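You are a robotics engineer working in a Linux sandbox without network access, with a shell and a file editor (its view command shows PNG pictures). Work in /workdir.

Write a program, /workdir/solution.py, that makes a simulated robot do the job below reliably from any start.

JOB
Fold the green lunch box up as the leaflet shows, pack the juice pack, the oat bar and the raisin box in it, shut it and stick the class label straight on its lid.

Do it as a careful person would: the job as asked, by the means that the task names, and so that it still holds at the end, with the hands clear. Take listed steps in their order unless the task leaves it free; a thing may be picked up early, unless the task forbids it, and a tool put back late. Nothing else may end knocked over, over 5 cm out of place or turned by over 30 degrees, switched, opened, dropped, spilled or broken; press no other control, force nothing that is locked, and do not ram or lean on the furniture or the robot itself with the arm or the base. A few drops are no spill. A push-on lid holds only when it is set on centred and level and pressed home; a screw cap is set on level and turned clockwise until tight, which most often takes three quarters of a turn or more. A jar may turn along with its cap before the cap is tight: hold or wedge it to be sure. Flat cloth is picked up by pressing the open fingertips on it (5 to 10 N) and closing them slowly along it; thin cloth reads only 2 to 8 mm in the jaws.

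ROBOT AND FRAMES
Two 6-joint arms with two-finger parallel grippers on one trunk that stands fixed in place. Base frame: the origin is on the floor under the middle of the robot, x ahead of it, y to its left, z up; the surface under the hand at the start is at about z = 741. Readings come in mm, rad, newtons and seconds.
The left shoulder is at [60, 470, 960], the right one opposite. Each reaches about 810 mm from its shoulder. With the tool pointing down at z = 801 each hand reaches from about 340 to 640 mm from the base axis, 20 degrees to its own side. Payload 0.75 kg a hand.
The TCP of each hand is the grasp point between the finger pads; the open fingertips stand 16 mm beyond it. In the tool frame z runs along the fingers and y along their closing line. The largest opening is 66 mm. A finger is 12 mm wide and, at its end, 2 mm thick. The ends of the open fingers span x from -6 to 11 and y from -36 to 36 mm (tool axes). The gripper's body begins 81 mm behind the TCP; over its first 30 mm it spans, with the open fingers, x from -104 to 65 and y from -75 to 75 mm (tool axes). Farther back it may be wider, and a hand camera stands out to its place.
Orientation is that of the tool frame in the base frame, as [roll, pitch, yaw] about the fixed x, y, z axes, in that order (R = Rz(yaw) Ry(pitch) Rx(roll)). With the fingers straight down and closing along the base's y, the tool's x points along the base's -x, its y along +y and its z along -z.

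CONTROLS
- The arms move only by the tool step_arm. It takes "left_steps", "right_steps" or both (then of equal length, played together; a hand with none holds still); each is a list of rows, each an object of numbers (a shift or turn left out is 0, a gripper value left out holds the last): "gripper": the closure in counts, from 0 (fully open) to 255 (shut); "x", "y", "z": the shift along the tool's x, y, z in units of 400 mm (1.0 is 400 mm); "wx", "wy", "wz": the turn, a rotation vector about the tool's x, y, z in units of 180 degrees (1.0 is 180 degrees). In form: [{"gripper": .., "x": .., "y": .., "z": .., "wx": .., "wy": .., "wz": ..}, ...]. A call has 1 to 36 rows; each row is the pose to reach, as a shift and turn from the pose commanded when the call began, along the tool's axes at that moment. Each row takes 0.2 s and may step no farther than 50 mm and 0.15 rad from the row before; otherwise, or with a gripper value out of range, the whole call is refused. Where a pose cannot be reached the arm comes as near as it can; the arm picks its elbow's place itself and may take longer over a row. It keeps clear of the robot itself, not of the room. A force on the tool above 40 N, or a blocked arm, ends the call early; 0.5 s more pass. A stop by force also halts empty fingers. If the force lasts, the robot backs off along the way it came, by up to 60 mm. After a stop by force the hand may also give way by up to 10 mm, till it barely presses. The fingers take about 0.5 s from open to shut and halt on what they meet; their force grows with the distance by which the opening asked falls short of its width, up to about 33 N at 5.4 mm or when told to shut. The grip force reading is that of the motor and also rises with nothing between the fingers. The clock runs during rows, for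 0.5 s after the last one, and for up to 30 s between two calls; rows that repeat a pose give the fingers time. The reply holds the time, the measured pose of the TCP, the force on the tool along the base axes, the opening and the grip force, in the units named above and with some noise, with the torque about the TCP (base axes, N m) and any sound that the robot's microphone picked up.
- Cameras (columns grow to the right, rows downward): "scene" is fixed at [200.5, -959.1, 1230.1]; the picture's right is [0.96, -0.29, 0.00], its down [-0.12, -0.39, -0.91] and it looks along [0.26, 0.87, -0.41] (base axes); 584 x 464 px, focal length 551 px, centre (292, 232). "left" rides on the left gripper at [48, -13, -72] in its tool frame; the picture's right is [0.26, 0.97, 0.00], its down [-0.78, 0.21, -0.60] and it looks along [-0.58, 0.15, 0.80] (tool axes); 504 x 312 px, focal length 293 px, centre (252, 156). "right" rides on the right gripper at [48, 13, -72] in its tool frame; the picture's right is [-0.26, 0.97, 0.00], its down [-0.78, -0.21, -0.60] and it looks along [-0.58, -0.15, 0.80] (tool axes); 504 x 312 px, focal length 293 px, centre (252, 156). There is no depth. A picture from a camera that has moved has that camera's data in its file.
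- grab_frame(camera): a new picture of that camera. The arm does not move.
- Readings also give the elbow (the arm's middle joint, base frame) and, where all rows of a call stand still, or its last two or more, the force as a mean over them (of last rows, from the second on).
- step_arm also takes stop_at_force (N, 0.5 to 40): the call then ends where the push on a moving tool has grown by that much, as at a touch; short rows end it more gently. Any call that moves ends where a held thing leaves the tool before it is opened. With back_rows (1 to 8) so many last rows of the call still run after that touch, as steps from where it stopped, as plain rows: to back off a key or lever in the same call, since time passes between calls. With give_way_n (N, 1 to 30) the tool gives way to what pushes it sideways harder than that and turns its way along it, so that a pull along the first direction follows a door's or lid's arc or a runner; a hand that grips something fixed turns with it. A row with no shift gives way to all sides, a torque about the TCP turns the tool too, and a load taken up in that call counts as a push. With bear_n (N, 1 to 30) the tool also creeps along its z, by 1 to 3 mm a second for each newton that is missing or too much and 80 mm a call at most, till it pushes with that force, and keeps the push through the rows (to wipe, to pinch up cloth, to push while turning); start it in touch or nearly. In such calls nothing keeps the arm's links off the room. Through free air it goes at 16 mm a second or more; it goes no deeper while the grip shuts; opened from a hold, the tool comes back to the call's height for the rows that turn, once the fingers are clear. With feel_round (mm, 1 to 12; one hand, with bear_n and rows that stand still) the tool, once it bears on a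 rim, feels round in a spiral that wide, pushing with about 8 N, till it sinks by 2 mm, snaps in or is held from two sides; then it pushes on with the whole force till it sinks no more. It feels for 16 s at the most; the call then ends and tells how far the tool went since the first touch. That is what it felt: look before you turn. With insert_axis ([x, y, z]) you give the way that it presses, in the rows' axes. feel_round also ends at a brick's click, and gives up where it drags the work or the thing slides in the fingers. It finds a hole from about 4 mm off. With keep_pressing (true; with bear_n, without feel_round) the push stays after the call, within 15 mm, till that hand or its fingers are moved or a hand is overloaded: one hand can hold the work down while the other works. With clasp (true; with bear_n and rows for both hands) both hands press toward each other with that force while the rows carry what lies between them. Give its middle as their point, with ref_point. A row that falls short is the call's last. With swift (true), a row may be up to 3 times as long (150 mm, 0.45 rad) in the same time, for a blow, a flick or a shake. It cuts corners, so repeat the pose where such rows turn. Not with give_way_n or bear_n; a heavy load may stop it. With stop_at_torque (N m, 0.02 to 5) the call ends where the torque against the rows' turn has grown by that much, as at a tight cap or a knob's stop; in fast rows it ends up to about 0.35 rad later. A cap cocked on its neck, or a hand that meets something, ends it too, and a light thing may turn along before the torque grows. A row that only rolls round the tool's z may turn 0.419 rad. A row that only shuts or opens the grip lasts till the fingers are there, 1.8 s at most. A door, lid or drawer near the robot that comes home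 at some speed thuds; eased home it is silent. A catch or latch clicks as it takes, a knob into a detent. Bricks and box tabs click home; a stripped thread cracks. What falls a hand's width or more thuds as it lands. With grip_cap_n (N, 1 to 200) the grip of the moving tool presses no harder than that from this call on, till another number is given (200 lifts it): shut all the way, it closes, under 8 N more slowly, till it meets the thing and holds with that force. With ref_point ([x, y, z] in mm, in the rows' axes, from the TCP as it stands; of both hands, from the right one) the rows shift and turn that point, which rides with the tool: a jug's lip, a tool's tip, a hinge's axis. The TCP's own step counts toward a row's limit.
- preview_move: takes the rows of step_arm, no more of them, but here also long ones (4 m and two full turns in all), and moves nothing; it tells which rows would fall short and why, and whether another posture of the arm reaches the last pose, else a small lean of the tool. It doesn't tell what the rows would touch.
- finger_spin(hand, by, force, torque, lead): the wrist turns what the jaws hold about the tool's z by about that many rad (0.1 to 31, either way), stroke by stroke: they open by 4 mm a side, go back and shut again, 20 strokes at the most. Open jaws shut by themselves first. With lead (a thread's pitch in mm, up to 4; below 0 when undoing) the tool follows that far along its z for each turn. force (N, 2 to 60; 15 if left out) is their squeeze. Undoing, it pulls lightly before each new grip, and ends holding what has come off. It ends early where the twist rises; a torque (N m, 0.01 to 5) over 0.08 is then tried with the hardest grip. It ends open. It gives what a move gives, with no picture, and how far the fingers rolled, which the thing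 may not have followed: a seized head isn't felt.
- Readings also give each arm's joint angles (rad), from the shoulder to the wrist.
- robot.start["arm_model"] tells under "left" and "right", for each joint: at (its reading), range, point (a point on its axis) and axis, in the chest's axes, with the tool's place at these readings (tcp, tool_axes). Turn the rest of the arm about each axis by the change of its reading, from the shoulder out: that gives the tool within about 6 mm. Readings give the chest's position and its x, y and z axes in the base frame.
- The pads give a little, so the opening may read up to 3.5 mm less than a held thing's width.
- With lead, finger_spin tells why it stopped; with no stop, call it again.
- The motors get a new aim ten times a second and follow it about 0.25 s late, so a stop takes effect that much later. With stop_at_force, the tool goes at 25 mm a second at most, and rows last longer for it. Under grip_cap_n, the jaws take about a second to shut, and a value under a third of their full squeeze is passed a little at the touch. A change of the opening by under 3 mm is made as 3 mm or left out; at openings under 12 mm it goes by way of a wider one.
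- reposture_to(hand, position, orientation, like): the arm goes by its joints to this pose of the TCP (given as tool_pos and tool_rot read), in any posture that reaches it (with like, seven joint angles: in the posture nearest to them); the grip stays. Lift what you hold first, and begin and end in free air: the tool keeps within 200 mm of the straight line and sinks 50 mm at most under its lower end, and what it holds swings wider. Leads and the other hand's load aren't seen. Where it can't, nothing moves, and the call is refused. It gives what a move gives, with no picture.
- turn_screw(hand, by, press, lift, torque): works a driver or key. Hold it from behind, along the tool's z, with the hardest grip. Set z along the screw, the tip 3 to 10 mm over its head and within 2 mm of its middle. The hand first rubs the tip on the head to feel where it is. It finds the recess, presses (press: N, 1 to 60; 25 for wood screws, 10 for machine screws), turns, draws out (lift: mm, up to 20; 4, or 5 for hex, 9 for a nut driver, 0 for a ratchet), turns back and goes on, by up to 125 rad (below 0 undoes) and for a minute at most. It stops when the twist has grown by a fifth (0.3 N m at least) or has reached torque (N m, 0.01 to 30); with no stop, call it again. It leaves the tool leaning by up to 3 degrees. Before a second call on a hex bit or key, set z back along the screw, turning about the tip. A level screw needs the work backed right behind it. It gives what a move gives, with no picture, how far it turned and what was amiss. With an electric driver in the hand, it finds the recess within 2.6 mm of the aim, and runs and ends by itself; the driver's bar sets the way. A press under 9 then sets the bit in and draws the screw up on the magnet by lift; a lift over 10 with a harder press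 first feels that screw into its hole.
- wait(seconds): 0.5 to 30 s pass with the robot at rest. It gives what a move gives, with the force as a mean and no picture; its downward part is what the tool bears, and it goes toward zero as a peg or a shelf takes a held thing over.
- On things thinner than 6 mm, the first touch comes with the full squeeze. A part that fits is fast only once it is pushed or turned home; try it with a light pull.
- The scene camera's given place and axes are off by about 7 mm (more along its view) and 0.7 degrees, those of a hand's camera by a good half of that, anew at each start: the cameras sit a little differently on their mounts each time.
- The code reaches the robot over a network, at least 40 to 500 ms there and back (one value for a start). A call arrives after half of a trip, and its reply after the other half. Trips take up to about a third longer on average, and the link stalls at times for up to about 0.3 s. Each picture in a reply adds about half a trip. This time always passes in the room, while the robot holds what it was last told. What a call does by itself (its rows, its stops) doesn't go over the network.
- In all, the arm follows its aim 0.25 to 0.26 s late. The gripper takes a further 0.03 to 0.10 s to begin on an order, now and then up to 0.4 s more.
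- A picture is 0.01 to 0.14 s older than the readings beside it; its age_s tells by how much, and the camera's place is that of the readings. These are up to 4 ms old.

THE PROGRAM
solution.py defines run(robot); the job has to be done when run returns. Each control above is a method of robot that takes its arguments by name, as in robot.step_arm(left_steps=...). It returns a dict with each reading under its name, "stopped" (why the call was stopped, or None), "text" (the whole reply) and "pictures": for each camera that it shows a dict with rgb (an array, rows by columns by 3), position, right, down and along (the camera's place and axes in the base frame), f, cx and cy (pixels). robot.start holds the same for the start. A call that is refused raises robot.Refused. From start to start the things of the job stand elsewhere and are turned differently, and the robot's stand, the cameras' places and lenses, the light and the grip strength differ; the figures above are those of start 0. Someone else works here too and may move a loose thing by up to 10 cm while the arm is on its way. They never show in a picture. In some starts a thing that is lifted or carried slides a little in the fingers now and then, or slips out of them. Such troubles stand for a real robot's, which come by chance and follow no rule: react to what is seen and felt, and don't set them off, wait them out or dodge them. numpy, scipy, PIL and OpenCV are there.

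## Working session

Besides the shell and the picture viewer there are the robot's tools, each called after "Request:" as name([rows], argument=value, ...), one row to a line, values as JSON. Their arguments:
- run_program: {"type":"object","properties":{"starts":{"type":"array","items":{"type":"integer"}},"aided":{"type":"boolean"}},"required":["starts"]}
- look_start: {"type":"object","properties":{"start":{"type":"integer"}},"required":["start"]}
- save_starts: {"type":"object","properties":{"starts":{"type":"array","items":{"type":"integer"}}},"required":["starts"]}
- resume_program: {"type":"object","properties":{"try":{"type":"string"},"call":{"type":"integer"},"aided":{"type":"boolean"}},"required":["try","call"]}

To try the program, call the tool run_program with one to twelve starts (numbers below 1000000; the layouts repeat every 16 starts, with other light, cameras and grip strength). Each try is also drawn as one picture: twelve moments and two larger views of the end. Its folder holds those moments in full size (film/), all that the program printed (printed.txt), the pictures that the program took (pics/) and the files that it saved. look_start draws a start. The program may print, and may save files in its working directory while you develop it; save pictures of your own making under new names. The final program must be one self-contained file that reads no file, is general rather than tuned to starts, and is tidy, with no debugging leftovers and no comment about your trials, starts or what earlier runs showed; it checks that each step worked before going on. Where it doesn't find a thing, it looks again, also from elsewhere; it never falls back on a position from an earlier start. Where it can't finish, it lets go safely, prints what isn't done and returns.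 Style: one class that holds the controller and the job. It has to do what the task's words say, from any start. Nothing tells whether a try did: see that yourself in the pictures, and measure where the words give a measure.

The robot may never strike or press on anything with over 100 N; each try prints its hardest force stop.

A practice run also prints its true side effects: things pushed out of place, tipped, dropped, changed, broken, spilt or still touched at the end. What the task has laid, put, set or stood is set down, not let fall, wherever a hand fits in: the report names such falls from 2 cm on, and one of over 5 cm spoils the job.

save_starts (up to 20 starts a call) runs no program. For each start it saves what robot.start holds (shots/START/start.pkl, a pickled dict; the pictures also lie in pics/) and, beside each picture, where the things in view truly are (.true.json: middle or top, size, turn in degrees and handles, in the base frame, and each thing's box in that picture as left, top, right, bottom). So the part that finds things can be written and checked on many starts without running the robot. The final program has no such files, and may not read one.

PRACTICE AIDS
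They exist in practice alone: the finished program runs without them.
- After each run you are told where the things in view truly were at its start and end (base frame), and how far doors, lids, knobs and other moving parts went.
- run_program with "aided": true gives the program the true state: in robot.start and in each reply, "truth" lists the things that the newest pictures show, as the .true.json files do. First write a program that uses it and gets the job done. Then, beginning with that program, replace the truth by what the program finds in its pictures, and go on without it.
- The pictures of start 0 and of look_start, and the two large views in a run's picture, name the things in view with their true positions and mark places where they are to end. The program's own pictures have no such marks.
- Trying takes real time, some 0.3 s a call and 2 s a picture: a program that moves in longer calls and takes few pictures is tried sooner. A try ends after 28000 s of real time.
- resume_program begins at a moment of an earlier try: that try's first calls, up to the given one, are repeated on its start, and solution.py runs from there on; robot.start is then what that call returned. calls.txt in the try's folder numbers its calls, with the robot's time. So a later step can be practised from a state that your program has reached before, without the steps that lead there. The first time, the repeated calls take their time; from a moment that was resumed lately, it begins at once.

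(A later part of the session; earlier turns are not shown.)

View /tmp/m.png

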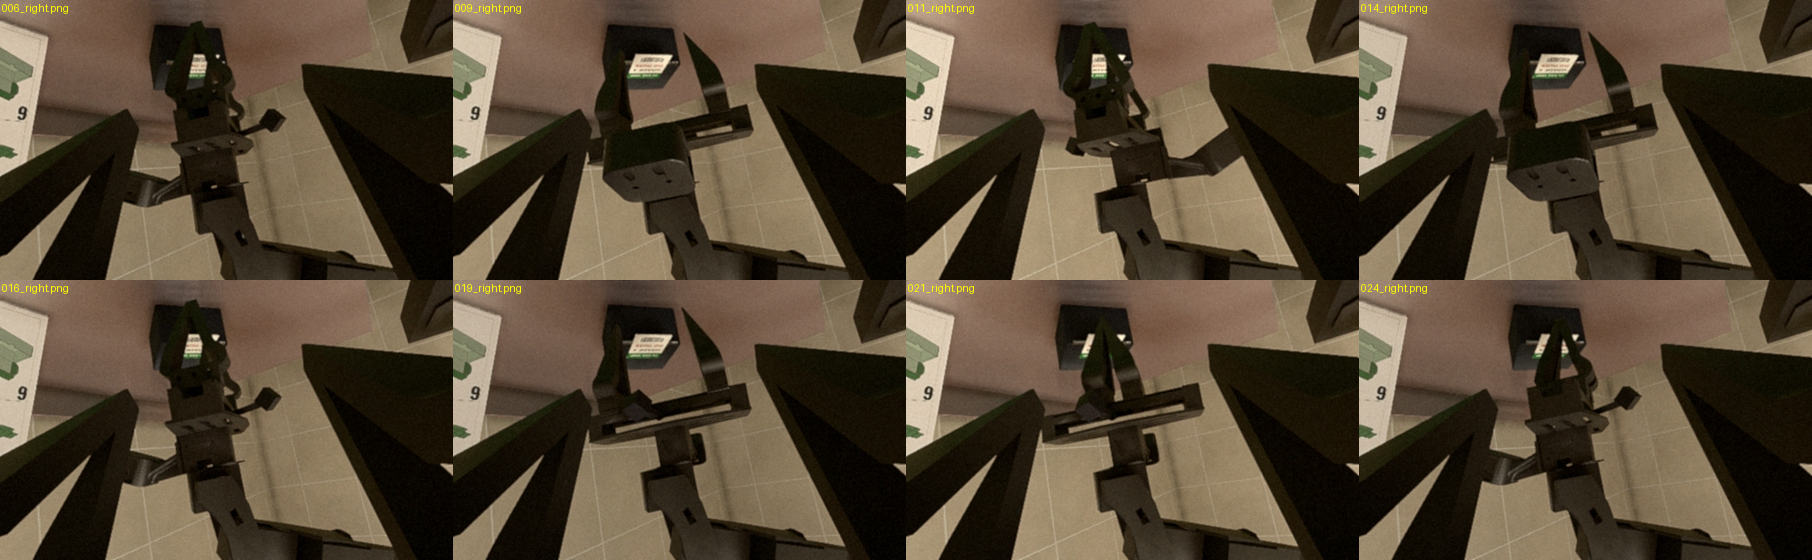

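```bash
cd /workdir; ls; ls dev runs; wc -l dev/*.py; cat dev/lib0.py
```

```text
dev
pics
runs
shots
solution.py
start0
dev:
fit0.py
fit1.py
fit2.py
fr.py
fr2.py
fr3.py
fr4.py
fr5.py
hull.py
lay.py
lib0.py
lib1.py
lib2.py
mont.py
show.sh

runs:
002_start11
003_start11
004_start11
005_start11
005_start8
006_start11
007_start11
008_start11
009_start11
010_start11
011_start11
012_start11
013_start11
013_start14
014_start11
015_start11
016_start11
017_start11
018_start11
019_start11
020_start11
021_start11
022_start11
023_start11
   73 dev/fit0.py
   46 dev/fit1.py
   34 dev/fit2.py
   24 dev/fr.py
   18 dev/fr2.py
   17 dev/fr3.py
   17 dev/fr4.py
   19 dev/fr5.py
   22 dev/hull.py
   29 dev/lay.py
   81 dev/lib0.py
   59 dev/lib1.py
   37 dev/lib2.py
   14 dev/mont.py
  490 total
import numpy as np, cv2, pickle
from scipy.spatial.transform import Rotation as Rot
def rpy(r): return Rot.from_euler('xyz', r).as_matrix()
def rv(v): return Rot.from_rotvec(v).as_matrix()
def logR(R): return Rot.from_matrix(R).as_rotvec()
def rz(a): c,s=np.cos(a),np.sin(a); return np.array([[c,-s,0],[s,c,0],[0,0,1.]])
def ry(a): c,s=np.cos(a),np.sin(a); return np.array([[c,0,s],[0,1.,0],[-s,0,c]])
def rx(a): c,s=np.cos(a),np.sin(a); return np.array([[1.,0,0],[0,c,-s],[0,s,c]])
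def Rz(a): return rz(np.radians(a))
def Ry(a): return ry(np.radians(a))
def Rx(a): return rx(np.radians(a))
def A(*a): return np.array(a,float)
DOWN=np.diag([-1.,1,-1])
np.set_printoptions(precision=1,suppress=True,linewidth=200)
L1,L2,L3,OFF=305.8,300.,199.8,0.1962
SH={'left':A(60.1,470,960.1),'right':A(60.1,-470,960.1)}
SG={'left':A(-1,1,1,-1,1,-1),'right':np.ones(6)}
LO=A(-3.054,-1.815,0.035,-3.054,-1.833,-3.054); HI=A(3.054,1.2217,3.107,3.054,2.199,3.054)
def joints(L,h): return np.delete(np.array(L[h+'_joint angles']),2)*SG[h]
def fk(h,q):
    W=rz(q[0]); e=SH[h]+W@ry(q[1]+OFF)[:,2]*L1; F=W@ry(q[1]+q[2]); w=e+F[:,2]*L2
    R=F@rz(q[3])@ry(q[4])@rz(q[5]); return w+R[:,2]*L3,R
def wrap(a): return (a+np.pi)%(2*np.pi)-np.pi
def ik(h,p,R,near=None):
    w=p-R[:,2]*L3-SH[h]; q0=np.arctan2(w[1],w[0]); r=np.hypot(w[0],w[1]); d=np.linalg.norm(w)
    c=(d*d-L1*L1-L2*L2)/(2*L1*L2)
    if c>0.995: return None
    b=np.arccos(c); a=np.arctan2(r,w[2])-np.arctan2(L2*np.sin(b),L1+L2*c)
    M=(rz(q0)@ry(a+b)).T@R
    q4=np.arccos(np.clip(M[2,2],-1,1)); q3=np.arctan2(M[1,2],M[0,2]); q5=np.arctan2(M[2,1],-M[2,0])
    s=[A(q0,a-OFF,b+OFF,q3,q4,q5),A(q0,a-OFF,b+OFF,wrap(q3+np.pi),-q4,wrap(q5+np.pi))]
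    q=s[0] if near is None else min(s,key=lambda q:np.abs(wrap(q-near)).sum())
    if np.any(q<LO) or np.any(q>HI): return None
    return q
class B:
    def __init__(s,robot):
        s.r=robot; s.last=robot.start; s.log=[]; s.truth={}
        s.cmd={h:s.meas(h) for h in ('left','right')}
        s.note(robot.start)
    def note(s,L):
        for t in L.get('truth') or []: s.truth[t['name'].replace('green lunch box ','')]=t
    def meas(s,h): return np.array(s.last[h+'_tool_pos']),rpy(s.last[h+'_tool_rot'])
    def go(s,h,p,R=None,g=None,v=40,w=0.14,hold=0,quiet=False,**kw):
        return s.path(h,[(p,R)],g,v,w,hold,quiet,**kw)
    def path(s,h,ps,g=None,v=40,wv=0.14,hold=0,quiet=False,**kw):
        p0,R0=s.cmd[h]; P=[]
        for p,R in ps:
            p=np.array(p,float); R=R0 if R is None else R
            w=logR(R0.T@R)
            n=int(max(1,np.ceil(np.linalg.norm(p-p0)/v),np.ceil(np.linalg.norm(w)/wv)))
            P+=[(p0+(p-p0)*i/n,R0@rv(w*i/n)) for i in range(1,n+1)]
            p0,R0=p,R
        P+=[P[-1]]*hold
        q=joints(s.last,h)
        for p,R in P:
            q2=ik(h,p,R,q)
            if q2 is None or np.abs(q2-q).max()>1.5:
                print('UNREACHABLE',h,p,q,q2); return None
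            q=q2
        while P:
            C,P=P[:36],P[36:]
            p0,R0=s.cmd[h]; rows=[]
            for p,R in C:
                r=dict(zip(('x','y','z','wx','wy','wz'),map(float,list(R0.T@(p-p0)/400)+list(logR(R0.T@R)/np.pi))))
                if g is not None: r['gripper']=g
                rows.append(r)
            L=s.last=s.r.step_arm(**{h+'_steps':rows},**kw)
            s.cmd[h]=(p,R)
            if L['stopped']:
                if 'commanded pose is now' in L['stopped']: s.cmd[h]=s.meas(h)
                break
        extra=[l for l in L['text'].split('\n') if not l.startswith(('left_','right_','t:','chest','left joints','right joints'))]
        if not quiet or extra: print(h,'cmd',p,'err',s.meas(h)[0]-p,np.degrees(logR(s.meas(h)[1]@R.T)),'F',L[h+'_contact_force'],'w',L[h+'_gripper_width'],*extra)
        return L
    def snap(s,cam,tag=None):
        f=s.r.grab_frame(camera=cam); s.note(f)
        s.log.append(dict(cam=cam,tag=tag,pic=f['pictures'][cam],truth=f.get('truth'),L={k:v for k,v in s.last.items() if k not in('pictures','truth')}))
        return f
    def save(s): pickle.dump(s.log,open('log.pkl','wb'))
CAMP={'left':A(48,-13,-72),'right':A(48,13,-72)}
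CAMZ={'left':A(-.58,.15,.8),'right':A(-.58,-.15,.8)}
```

```bash
cd /workdir; cat dev/lib1.py dev/lib2.py dev/lay.py
```

```text
import builtins
_out=open('out.txt','w')
def print(*a): builtins.print(*a,file=_out,flush=True)
def tool(z,y):
    z=A(*z);z/=np.linalg.norm(z);y=A(*y);y=y-z*(y@z);y/=np.linalg.norm(y);return np.c_[np.cross(y,z),y,z]
def lag(q,s):
    e=ry(q[1]+OFF)[:,2]*L1; F=ry(q[1]+q[2]); w=e+F[:,2]*L2; G=F@rz(q[3]);R=G@ry(q[4])@rz(q[5])
    m=np.cross(R@A(-10,0,85),[0,0,-.00736]); t2=m[1]+(w-e)[0]*.01128; t1=t2+e[0]*.0207
    return (s*A(2.5,3.6+1.5*abs(t1),5.5,2.5,4,2.5)-A(0,2.89*t1,2.03*t2,15*m@F[:,2],10*m@G[:,1],40*m@R[:,2]))/1000
def G(w): return float(np.clip(255*(1-w/66),0,255))
class C(B):
    dq={'left':np.radians([-0.75,0.22,-0.06,2.96,0.52,-1.52]),'right':np.radians([-0.08,-0.4,0.19,0.02,0.74,1.28])}
    def true(s,h): return fk(h,ik(h,*s.meas(h),joints(s.last,h))+s.dq[h])
    def frame(s,c,yaw): s.cb=A(*c); s.Rb=Rz(yaw)
    aim={};fr={};wid={'left':66,'right':66}
    def sync(s,h,p,R=DOWN):
        s.last=s.r.reposture_to(hand=h,position=list(map(float,p)),orientation=list(map(float,Rot.from_matrix(R).as_euler('xyz'))))
        s.cmd[h]=(A(*p),R); s.aim[h]=s.true(h); s.fr[h]=np.zeros(6); print('sync',s.meas(h)[0]-p,joints(s.last,h))
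    def tips(s,h,ps,side=0,v=40,wv=.11,hold=0,w=None,g=None,**kw):
        # ps: (p,R[,width]) of the pad tip of finger `side` in the frame
        off=lambda w:A(2.5,side*w/2,16)
        p0,R0=s.aim[h]; w0=s.wid[h]; q=ik(h,p0,R0,joints(s.last,h)); p0=p0+R0@off(w0); P=[]
        for e in ps:
            p,R=s.cb+s.Rb@A(*e[0]),s.Rb@e[1]; w1=e[2] if len(e)>2 else w0 if w is None else w
            om=logR(R0.T@R); n=int(max(1,np.ceil(np.linalg.norm(p-p0)/min(v,32)),np.ceil(np.linalg.norm(om)/wv)))
            for i in range(1,n+1):
                Ri=R0@rv(om*i/n); wi=w0+(w1-w0)*i/n; pi=p0+(p-p0)*i/n-Ri@off(wi); q2=ik(h,pi,Ri,q)
                if q2 is None or abs(q2-q).max()>1.2: raise RuntimeError(f'unreachable {pi} {q} {q2}')
                s.fr[h]=np.clip(s.fr[h]+(q2-q)/.001,-1,1); q=q2
                P.append((*fk(h,q-s.dq[h]+lag(q,s.fr[h])),wi))
            p0,R0,w0=p,R,w1
        s.aim[h]=(pi,Ri); s.wid[h]=w0; P+=[P[-1]]*hold
        while P:
            Cc,P=P[:36],P[36:]; p0,R0=s.cmd[h]
            rows=[dict(zip(('x','y','z','wx','wy','wz','gripper'),map(float,[*(R0.T@(p-p0)/400),*(logR(R0.T@R)/np.pi),G(wi if g is None else g)]))) for p,R,wi in Cc]
            L=s.last=s.r.step_arm(**{h+'_steps':rows},**kw); s.cmd[h]=Cc[-1][:2]
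            if L['stopped']:
                if 'commanded pose is now' in L['stopped']: s.cmd[h]=s.meas(h); s.aim[h]=s.true(h)
                break
        extra=[l for l in L['text'].split('\n') if not l.startswith(('left_','right_','t:','chest','left joints','right joints'))]
        p,R=s.true(h); s.tip=s.Rb.T@(p+R@off(w0)-s.cb)
        print(h[0],L['t'],'aim',A(*ps[-1][0]),'err',s.tip-ps[-1][0],'F',(s.Rb.T@L[h+'_contact_force']).round(),'w',L[h+'_gripper_width'],L[h+'_gripper_force'],*extra,s.brief(L))
        return L
    def brief(s,L):
        s.note(L); T={t['name'].replace('green lunch box ',''):t for t in L.get('truth') or []}; b=T.get('green lunch box')
        return (b and '| %s %s %s '%(s.Rb.T@(A(*b['centre'])-s.cb),b['yaw'],b['tilt']) or '')+' '.join('%s=%.1f'%(''.join(w[0] for w in n.split()),t['now']) for n,t in sorted(T.items()) if abs(t.get('now',0))>.4)
    def settle(s,h,p,R,side,tol=1.2):
        for k in range(5):
            if np.abs(s.tip-p).max()<tol: break
            s.aim[h]=s.true(h); s.tips(h,[(p,R)],side=side)
    def reframe(s,*cams):
        t=s.state(*cams)['green lunch box']; s.frame([*t['centre'][:2],734.5],t['yaw'])
    def state(s,*cams):
        T={}
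        for c in cams or ('scene',):
            for t in s.snap(c)['truth']: T[t['name'].replace('green lunch box ','')]=t
        b=T.get('green lunch box')
        print('   BOX',b and '%s %s %s'%(s.Rb.T@(A(*b['centre'])-s.cb),b['yaw'],b['tilt']),' '.join('%s=%.1f'%(''.join(w[0] for w in n.split()),t['now']) for n,t in sorted(T.items()) if t.get('now')))
        return T
Z=A(0,0,1)
def quiet(f,*a,**k):
    global print
    p=print; print=lambda *a:p(*a) if 'reach' in str(a) or 'stop' in str(a) else None
    try: return f(*a,**k)
    finally: print=p
def pinch(b,h,c,out,L,flip,top,press=7,sq=3.5,psi=0,wv=.13,th0=0,lift=0,gap=None,n=2):
    out=A(*out);ax=np.cross(out,Z);sd=-flip; c=A(*c); Lc=L*np.cos(np.radians(th0-lift+2.4)); gap=gap or min(5,(66-Lc)/2); a=c-out*gap+3*Z; w0=66
    T=lambda t:rv(ax*np.radians(t))@tool(-Z,out*flip)@Ry(psi)
    t0=-np.degrees(2.6/(L+gap))+lift
    quiet(b.tips,h,[(a+90*Z,T(t0),w0)],side=sd)
    quiet(b.tips,h,[(a+(8+th0)*Z,T(t0))],side=sd,v=8); quiet(b.settle,h,a+(8+th0)*Z,T(t0),sd,2)
    quiet(b.tips,h,[(a+3*Z,T(t0)),(a-press*Z+out*2,T(t0))],side=sd,v=4)
    g=gap-(b.tip-a)@out
    def W(t):
        t=np.radians(t); return np.sqrt(max(0,L*L-(np.sqrt(L*L-Lc*Lc)+g*np.sin(t))**2))+g*np.cos(t)-3*np.sin(t)-sq
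    b.tips(h,[(a-press*Z+out*2,T(t0),W(0))],side=sd,wv=wv)
    for f in np.linspace(0,1,n+1)[1:]:
        b.tips(h,[(a-press*Z+out*(2+3*f),T(t0+f*top),W(f*top))],side=sd,wv=wv)
    b.tips(h,[(a-press*Z+out*3,T(t0+top-15),66),(a-press*Z+out*3,T(t0+top-30))],side=sd)
    quiet(b.tips,h,[(a+100*Z+out*20,T(t0),66)],side=sd); b.reframe(h)
def fold(b,h,c,out,flip,a0,a1,s=35,psi=0,down=2,wait=0,back=20,shift=(0,0,0)):
    out=A(*out);ax=np.cross(out,Z); c=A(*c)+1.5*Z
    P=lambda t,s:(c+rv(ax*np.radians(t))@out*s,rv(ax*np.radians(t))@tool(-out,Z*flip)@Ry(psi))
    quiet(b.tips,h,[P(a0,75)+(66,)]); quiet(b.tips,h,[P(a0,s)],v=10); b.tips(h,[P(a0,s)+(0,)],hold=3)
    c+=shift; b.tips(h,[(P(t,s)[0]-down*Z,P(t,s)[1]) for t in np.linspace(a0,a1,8)]); quiet(b.state,'scene')
    if wait: b.r.wait(seconds=wait)
    b.tips(h,[P(t,s) for t in np.linspace(a1,a1-back,5)]); b.tips(h,[P(a1-back,s)+(40,)],hold=3); quiet(b.tips,h,[P(a1-back,90)]); b.reframe(h)

def rake(b,h,c,out,L,flip,th0,th1,wait=0):
    out=A(*out);c=A(*c)+1.5*Z;T=tool(-Z,out*flip); u=lambda t:out*np.cos(np.radians(t))+Z*np.sin(np.radians(t))
    def P(t): return c+u(t)*L-Z*min(25,L*u(th0)[2]-4)+out*1.5*u(t)[2] if t<=90 else c+u(t)*40+u(t-90)*1.5
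    quiet(b.tips,h,[(P(th0)+out*8+Z*60,T,66),(P(th0)+out*8,T)],side=flip,v=20)
    b.tips(h,[(P(t)-out*1.5,T) for t in np.linspace(th0,th1,10)],side=flip,v=8)
    if wait: b.r.wait(seconds=wait)
    b.tips(h,[(P(t)+out*8,T) for t in np.linspace(th1,max(th0,th1-50),5)],side=flip,v=12)
    quiet(b.tips,h,[(P(max(th0,th1-50))+out*10+Z*60,T)],side=flip); b.reframe(h)
import sys,json,glob; sys.path.insert(0,'/workdir/dev')
from lib0 import *
HALF=np.array([(0,-101),(5.5,-102.5),(9.5,-106.5),(11,-112.8),(96.5,-112.7),(96.5,-110.6),(120.7,-109.1),(145.6,-95.2),(145.7,-61.5),(141,-56.7),(96.5,-57.9),(96.5,-56),(158.5,-55.3),(158.5,-51.5),(221,-48.3),(221.2,48.1),(158.5,51.3),(158.5,55.2),(96.5,56.1),(96.5,58.3),(141,56.6),(145.9,61.5),(146,94.8),(120.9,108.9),(96.5,110.7),(96.5,113.4),(88.5,113.9),(88.5,115.6),(102.1,120.5),(112.3,128),(122.8,139),(136.9,160.6),(136.9,194.8),(88.6,212.2),(88.5,219),(82.8,219),(82.6,254.1),(77,264.9),(65.8,271.3),(0,271.3)])
OUT=np.r_[HALF,(HALF*[-1,1])[::-1]]
TAB=[(-7,135),(31,279),(54,147),(14,157),(-1,120),(55,105),(12,164),(12,133),(52,226),(14,145),(54,136),(4,115),(15,194),(0,219),(-13,119),(12,211)]
def things(i):
    T={}
    for f in glob.glob(f'/workdir/shots/{i}/pics/*.true.json'):
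        for t in json.load(open(f))['things']: T[t['name']]=t
    return T
if __name__=='__main__':
    ims=[]
    for i in range(16):
        T=things(i); im=np.full((290,480,3),255,np.uint8)
        px=lambda P:np.int32([[(1100-p[1])/4,(1000-p[0])/4] for p in P])
        def poly(P,t,col): cv2.polylines(im,[px((Rz(t['yaw'])[:2,:2]@np.array(P).T).T+t['centre'][:2])],True,col)
        rect=lambda a,b:np.array([(-a,-b),(a,-b),(a,b),(-a,b)])/2
        b=T['green lunch box']; poly(OUT,b,(0,140,0)); poly(rect(196,108),b,(0,140,0))
        for n,c in (('juice pack',(0,120,255)),('oat bar',(255,0,0)),('raisin box',(160,0,160)),('class label',(0,0,255))):
            if n in T: poly(rect(*T[n]['size'][:2]),T[n],c)
        l=T['class label']; poly(rect(120,118)+[0,42.4],l,(0,0,0))
        cv2.polylines(im,[px([(170,590),(170,-590),(-100,-590),(-100,590)])],True,(80,80,80))
        a,d=TAB[i]; n=Rz(a)[:2,0];t=Rz(a)[:2,1];e=b['centre'][:2]-n*d
        for k in (0,490): cv2.polylines(im,[px([e+n*k-t*900,e+n*k+t*900])],False,(150,150,150))
        for y in (470,-470):
            for r in (3,300,550): cv2.circle(im,tuple(map(int,px([(60,y)])[0])),r//4,(200,200,255))
        cv2.putText(im,str(i),(5,20),0,.7,(0,0,0)); im[0]=0;im[:,0]=0; ims.append(im)
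        print(i,[(k[:3],v['centre'][:2],v['yaw']) for k,v in T.items() if not k.startswith('green')])
    cv2.imwrite('/tmp/m.png',np.vstack([np.hstack(ims[k:k+4]) for k in range(0,16,4)]))
```

View /workdir/start0/pics/000_scene.png

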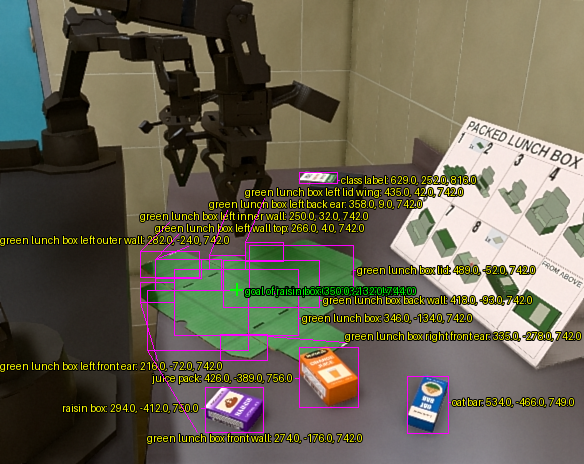

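```bash
cd /workdir; cat dev/mont.py dev/show.sh; python dev/mont.py /tmp/l.png 1 2.2 0 runs/003_start11/pics/139_right.png runs/003_start11/pics/142_right.png; python dev/lay.py >/dev/null; cat shots/11/pics/000_scene.true.json | python -c "
import json,sys
d=json.load(sys.stdin)
print(d.keys())
for t in d['things']: print({k:v for k,v in t.items() if k!='box'})"
```

```text
import sys
from PIL import Image, ImageDraw
# usage: mont.py out cols scale rot files...
out,cols,sc,rot=sys.argv[1],int(sys.argv[2]),float(sys.argv[3]),int(sys.argv[4])
ims=[]
for f in sys.argv[5:]:
    im=Image.open(f).convert('RGB').rotate(rot,expand=True)
    im=im.resize((int(im.width*sc),int(im.height*sc)),Image.LANCZOS)
    ImageDraw.Draw(im).text((2,2),f.split('/')[-1],fill=(255,255,0))
    ims.append(im)
w=max(i.width for i in ims);h=max(i.height for i in ims)
W=Image.new('RGB',(w*min(cols,len(ims)),h*((len(ims)+cols-1)//cols)))
for k,i in enumerate(ims): W.paste(i,(w*(k%cols),h*(k//cols)))
W.save(out)
#!/bin/bash
# show.sh pattern n cols scale
cd /workdir; R=$(ls -dt runs/* | head -1); cat $R/out.txt 2>/dev/null | tail -${5:-80}; python3 dev/mont.py /tmp/m.png ${3:-4} ${4:-0.6} 0 $(ls $R/pics/*.png | grep -E "$1" | tail -${2:-8})
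dict_keys(['time_s', 'things'])
{'name': 'green lunch box', 'centre': [377.0, -28.0, 735.0], 'size': [196.0, 108.0, 3.0], 'yaw': -81.0, 'tilt': 0, 'foot_top_z': [734.0, 737.0]}
{'name': 'juice pack', 'centre': [428.0, -304.0, 749.0], 'size': [45.0, 78.0, 30.0], 'yaw': -70.0, 'tilt': 0, 'foot_top_z': [734.0, 764.0]}
{'name': 'green lunch box inside', 'top': [381.0, -27.0, 737.0], 'size': [152.0, 81.0], 'yaw': -81.0}
{'name': 'oat bar', 'centre': [562.0, -238.0, 742.0], 'size': [32.0, 84.0, 17.0], 'yaw': -161.0, 'tilt': 0, 'foot_top_z': [734.0, 751.0]}
{'name': 'raisin box', 'centre': [548.0, -399.0, 743.0], 'size': [42.0, 60.0, 18.0], 'yaw': 58.0, 'tilt': 0, 'foot_top_z': [734.0, 752.0]}
{'name': 'class label', 'centre': [521.0, 297.0, 809.0], 'size': [60.0, 80.0, 0.0], 'yaw': -50.0, 'tilt': 0, 'foot_top_z': [808.0, 810.0]}
{'name': 'green lunch box left outer wall', 'centre': [357.0, 98.0, 735.0], 'moves': 'turns', 'axis': [0.99, 0.16, 0.0], 'pivot': [361.0, 69.0, 735.0], 'now': -0.0, 'shut_open': [90.0, 0.0]}
{'name': 'green lunch box left wall top', 'centre': [352.0, 130.0, 735.0], 'moves': 'turns', 'axis': [0.99, 0.16, 0.0], 'pivot': [352.0, 126.0, 735.0], 'now': 0.0, 'shut_open': [90.0, 0.0]}
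{'name': 'green lunch box left inner wall', 'centre': [347.0, 161.0, 735.0], 'handles': [[344.0, 182.0, 735.0]], 'moves': 'turns', 'axis': [0.99, 0.16, 0.0], 'pivot': [351.0, 133.0, 735.0], 'now': 0.0, 'shut_open': [90.0, 0.0]}
{'name': 'green lunch box left front ear', 'centre': [278.0, 77.0, 735.0], 'handles': [[279.0, 95.0, 735.0]], 'moves': 'turns', 'axis': [0.99, 0.16, 0.0], 'pivot': [279.0, 53.0, 735.0], 'now': -0.0, 'shut_open': [90.0, 0.0]}
{'name': 'green lunch box right inner wall', 'centre': [406.0, -217.0, 735.0], 'handles': [[410.0, -238.0, 735.0]], 'moves': 'turns', 'axis': [-0.99, -0.16, 0.0], 'pivot': [402.0, -189.0, 735.0], 'now': 0.0, 'shut_open': [90.0, 0.0]}
{'name': 'green lunch box left back ear', 'centre': [439.0, 102.0, 735.0], 'handles': [[432.0, 119.0, 735.0]], 'moves': 'turns', 'axis': [0.99, 0.16, 0.0], 'pivot': [445.0, 79.0, 735.0], 'now': 0.0, 'shut_open': [90.0, 0.0]}
{'name': 'green lunch box right wall top', 'centre': [401.0, -186.0, 735.0], 'moves': 'turns', 'axis': [-0.99, -0.16, 0.0], 'pivot': [401.0, -182.0, 735.0], 'now': 0.0, 'shut_open': [90.0, 0.0]}
{'name': 'green lunch box front wall', 'centre': [295.0, -41.0, 735.0], 'moves': 'turns', 'axis': [-0.16, 0.99, 0.0], 'pivot': [323.0, -36.0, 735.0], 'now': 0.0, 'shut_open': [90.0, 0.0]}
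{'name': 'green lunch box right outer wall', 'centre': [396.0, -154.0, 735.0], 'moves': 'turns', 'axis': [-0.99, -0.16, 0.0], 'pivot': [392.0, -125.0, 735.0], 'now': -0.0, 'shut_open': [90.0, 0.0]}
{'name': 'green lunch box right front ear', 'centre': [314.0, -158.0, 735.0], 'handles': [[321.0, -175.0, 735.0]], 'moves': 'turns', 'axis': [-0.99, -0.16, 0.0], 'pivot': [309.0, -135.0, 735.0], 'now': -0.0, 'shut_open': [90.0, 0.0]}
```

View /tmp/l.png

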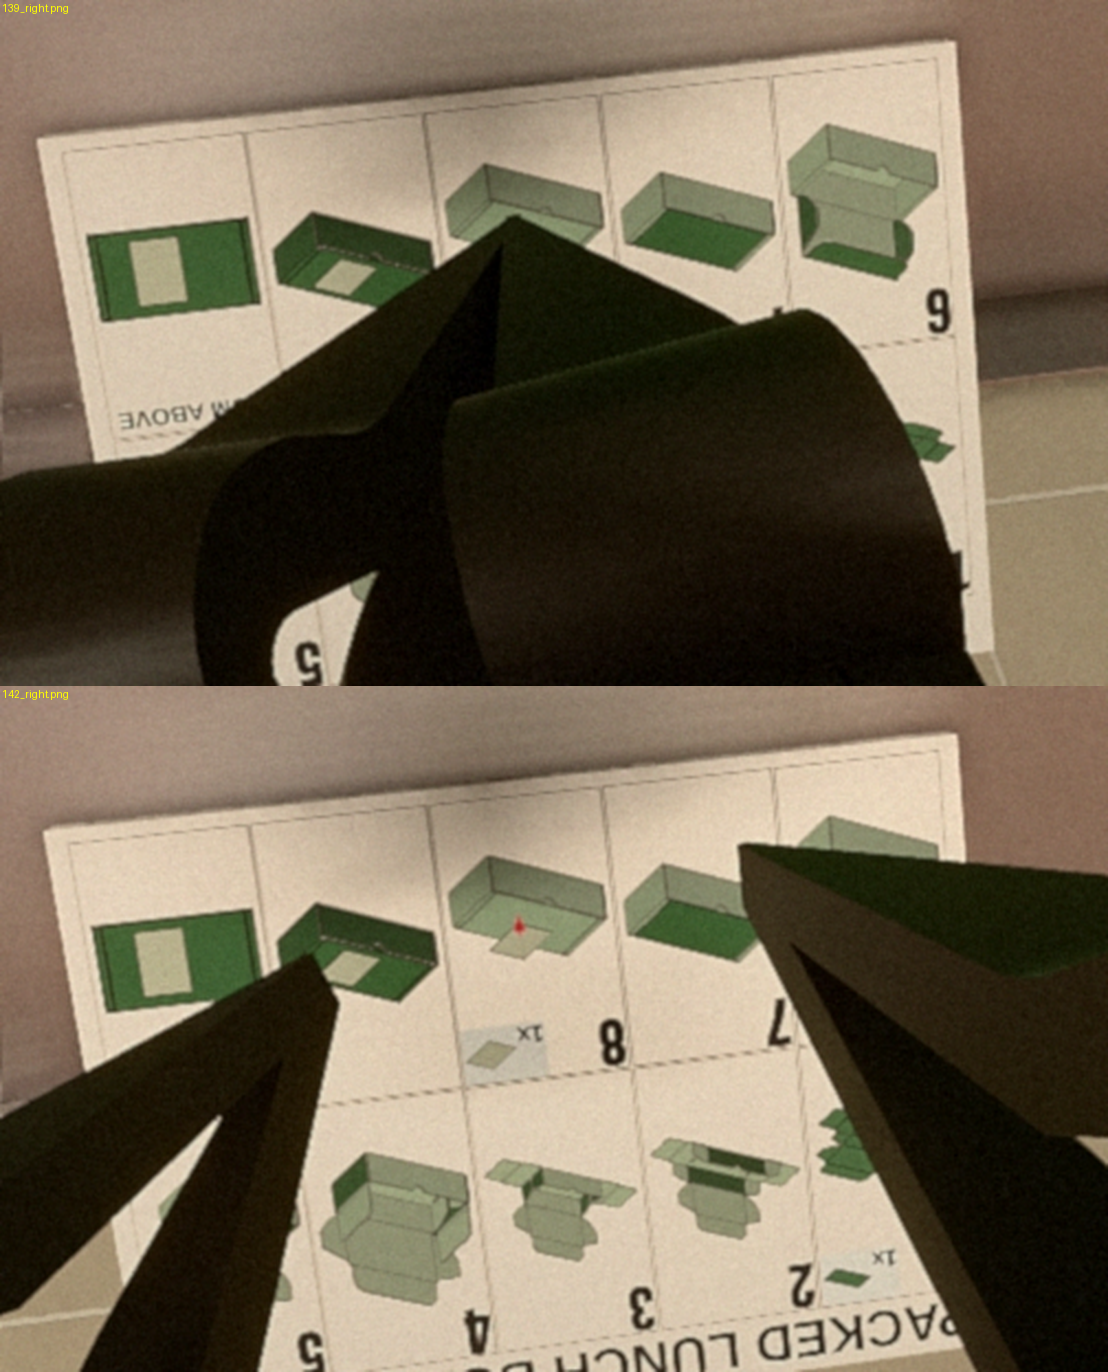

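View /tmp/m.png

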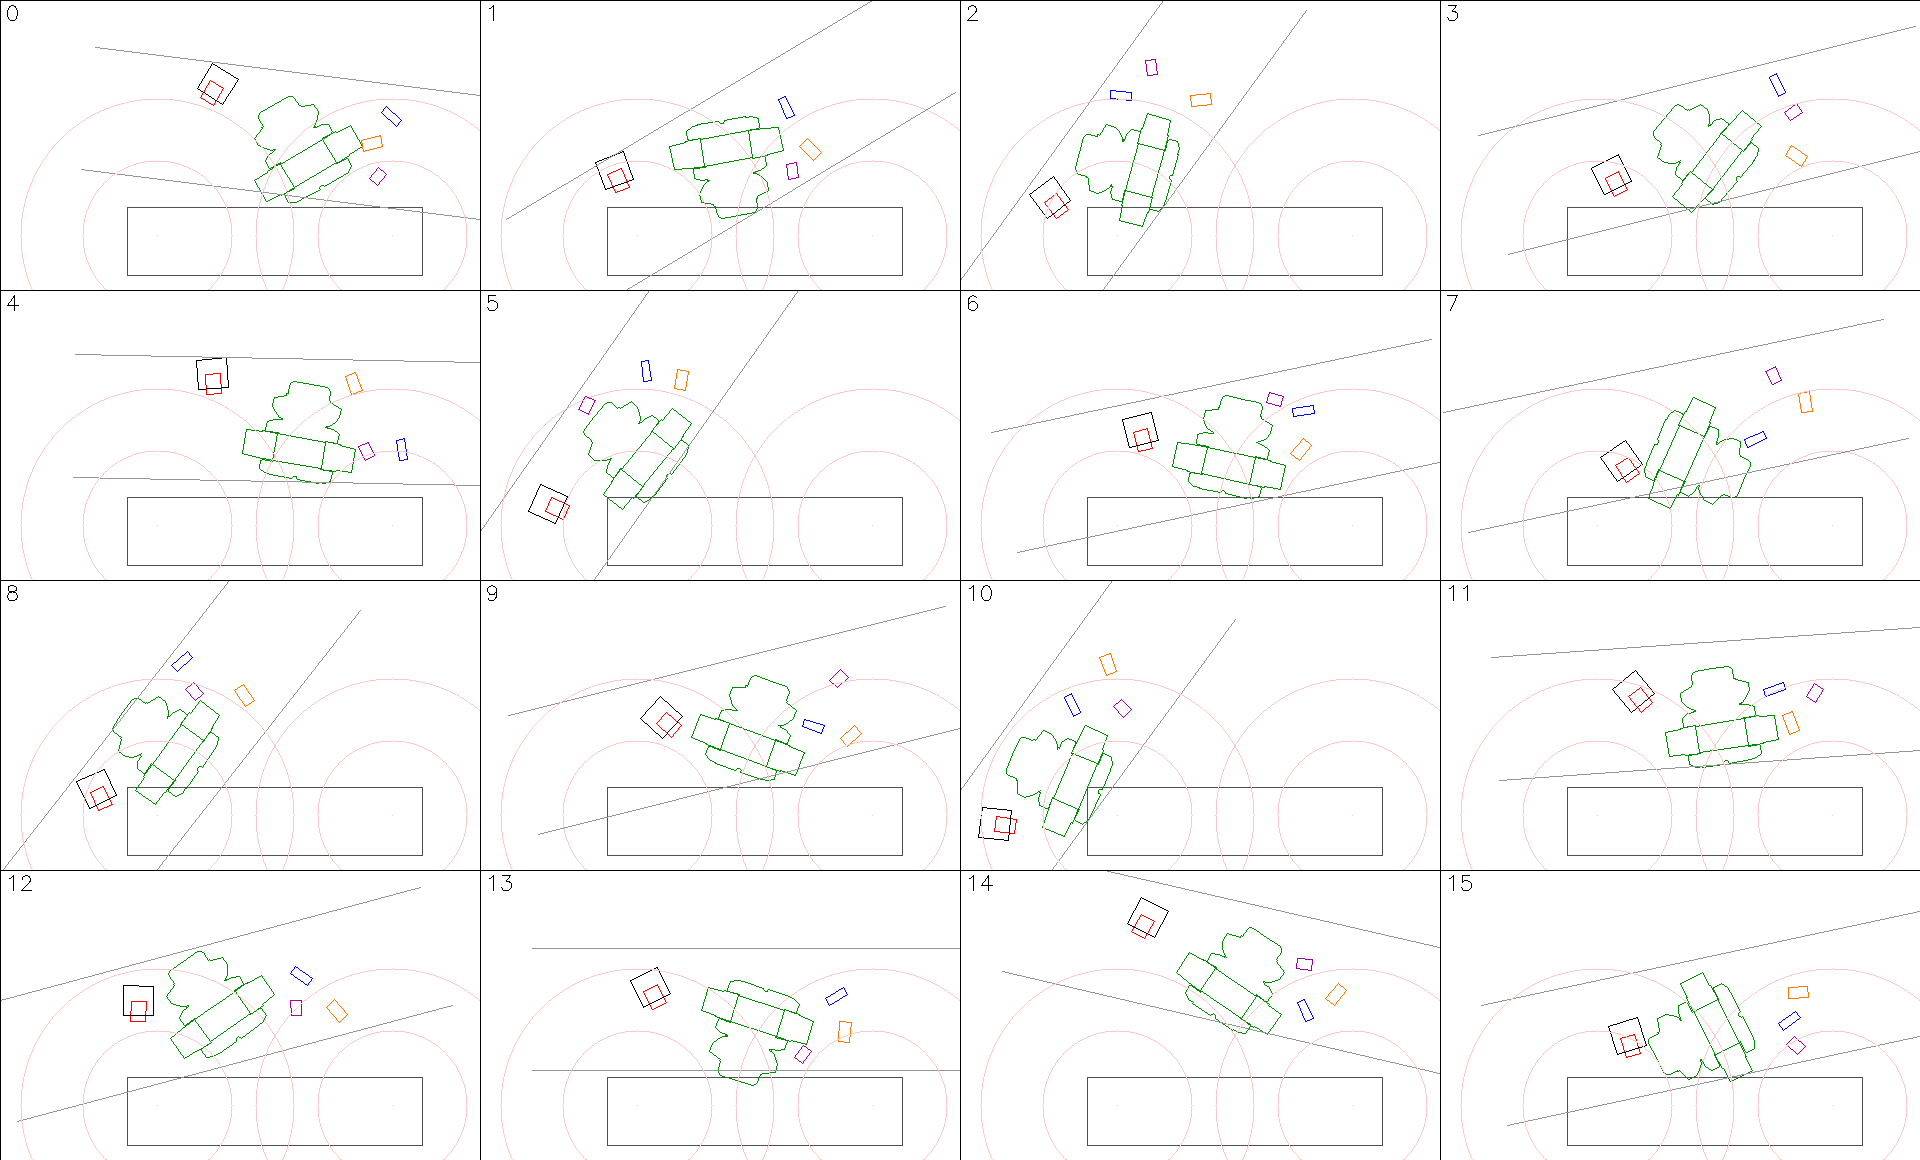

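```bash
cd /workdir; ls runs/021_start11/pics runs/022_start11/pics | head -50; cat dev/fit2.py; python dev/mont.py /tmp/m.png 3 1 0 $(ls runs/021_start11/pics/*_{left,right}.png 2>/dev/null| tail -2) $(ls runs/021_start11/pics/*scene.png | tail -1) shots/5/pics/000_scene.png shots/10/pics/000_scene.png shots/7/pics/000_scene.png
```

```text
runs/021_start11/pics:
062_scene.json
062_scene.png
063_right.json
063_right.png

runs/022_start11/pics:
062_scene.json
062_scene.png
063_right.json
063_right.png
069_scene.json
069_scene.png
072_right.json
072_right.png
078_scene.json
078_scene.png
083_right.json
083_right.png
089_scene.json
089_scene.png
092_right.json
092_right.png
098_scene.json
098_scene.png
101_right.json
101_right.png
import sys; sys.path.insert(0,'/workdir/dev')
from lib0 import *
from scipy.optimize import least_squares
np.set_printoptions(precision=2)
out=pickle.load(open('/tmp/poses2.pkl','rb'))
Rb=Rz(-81.1);cb=A(376.6,-27.9,737)
def chain(h,q):
    W=rz(q[0]); e=SH[h]+W@ry(q[1]+OFF)[:,2]*L1; F=W@ry(q[1]+q[2]); w=e+F[:,2]*L2
    G=F@rz(q[3]);R=G@ry(q[4])@rz(q[5]); t=w+R[:,2]*L3
    ax=np.array([[0,0,1],W[:,1],W[:,1],F[:,2],G[:,1],R[:,2]]);pt=np.array([SH[h],SH[h],e,e,w,w])
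    ms=[(.8,SH[h]*.3+e*.7,1),(.8,(e+w)/2,2),(.75,w+R@A(-10,0,85),5)]
    tau=np.array([sum(np.cross(c-pt[j],[0,0,-9.81*m])@ax[j] for m,c,k in ms if k>=j) for j in range(6)])/1000
    return ax,pt,tau
for h in ('left','right'):
    D=[]
    for e,R,c,occ,H in out:
        if e['cam']!=h: continue
        p=e['pic'];L=e['L'];Rc=np.array([p['right'],p['down'],p['along']]).T
        D.append((chain(h,joints(L,h)),Rc,p['position'],rpy(L[h+'_tool_rot']),A(*L[h+'_tool_pos']),R,c,np.linalg.cholesky(H).T))
    print(D[0][3].T@D[0][1]*100,D[0][3].T@(D[0][2]-D[0][4]))
    for mode in (0,1,2):
        def res(x,show=False):
            r=[];T=[]
            for (ax,pt,tau),Rc,pc,Rt,pt_,R,c,S in D:
                dq=np.radians(x[:6]+x[12:18]*tau*(mode>0)+x[18:24]*np.tanh(tau/.03)*(mode>1))
                R1=rv(Rt@np.radians(x[6:9]))@Rc;c1=pc+Rt@x[9:12]
                for j in range(5,-1,-1):
                    Q=rv(ax[j]*dq[j]);R1=Q@R1;c1=pt[j]+Q@(c1-pt[j])
                d=np.r_[logR(Rb.T@R1@R.T),Rb.T@(c1-cb-x[24:27])-c];r+=list(S@d/3)
                T.append(np.r_[np.degrees(d[:3]),d[3:]+np.cross(d[:3],R[:,2]*150)])
            if show: print('  rms',np.std(T,0))
            return np.r_[r,x/np.r_[[2]*6,[.4]*3,[3]*3,[1]*6,[.5]*6,[.5]*3]]
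        s=least_squares(res,np.zeros(27));x=s.x
        print(h,mode,'cost %.0f'%s.cost,'off',x[:6],'cam',x[6:12],'k',x[12:18],'b',x[18:24],x[24:]);res(x,1)
```

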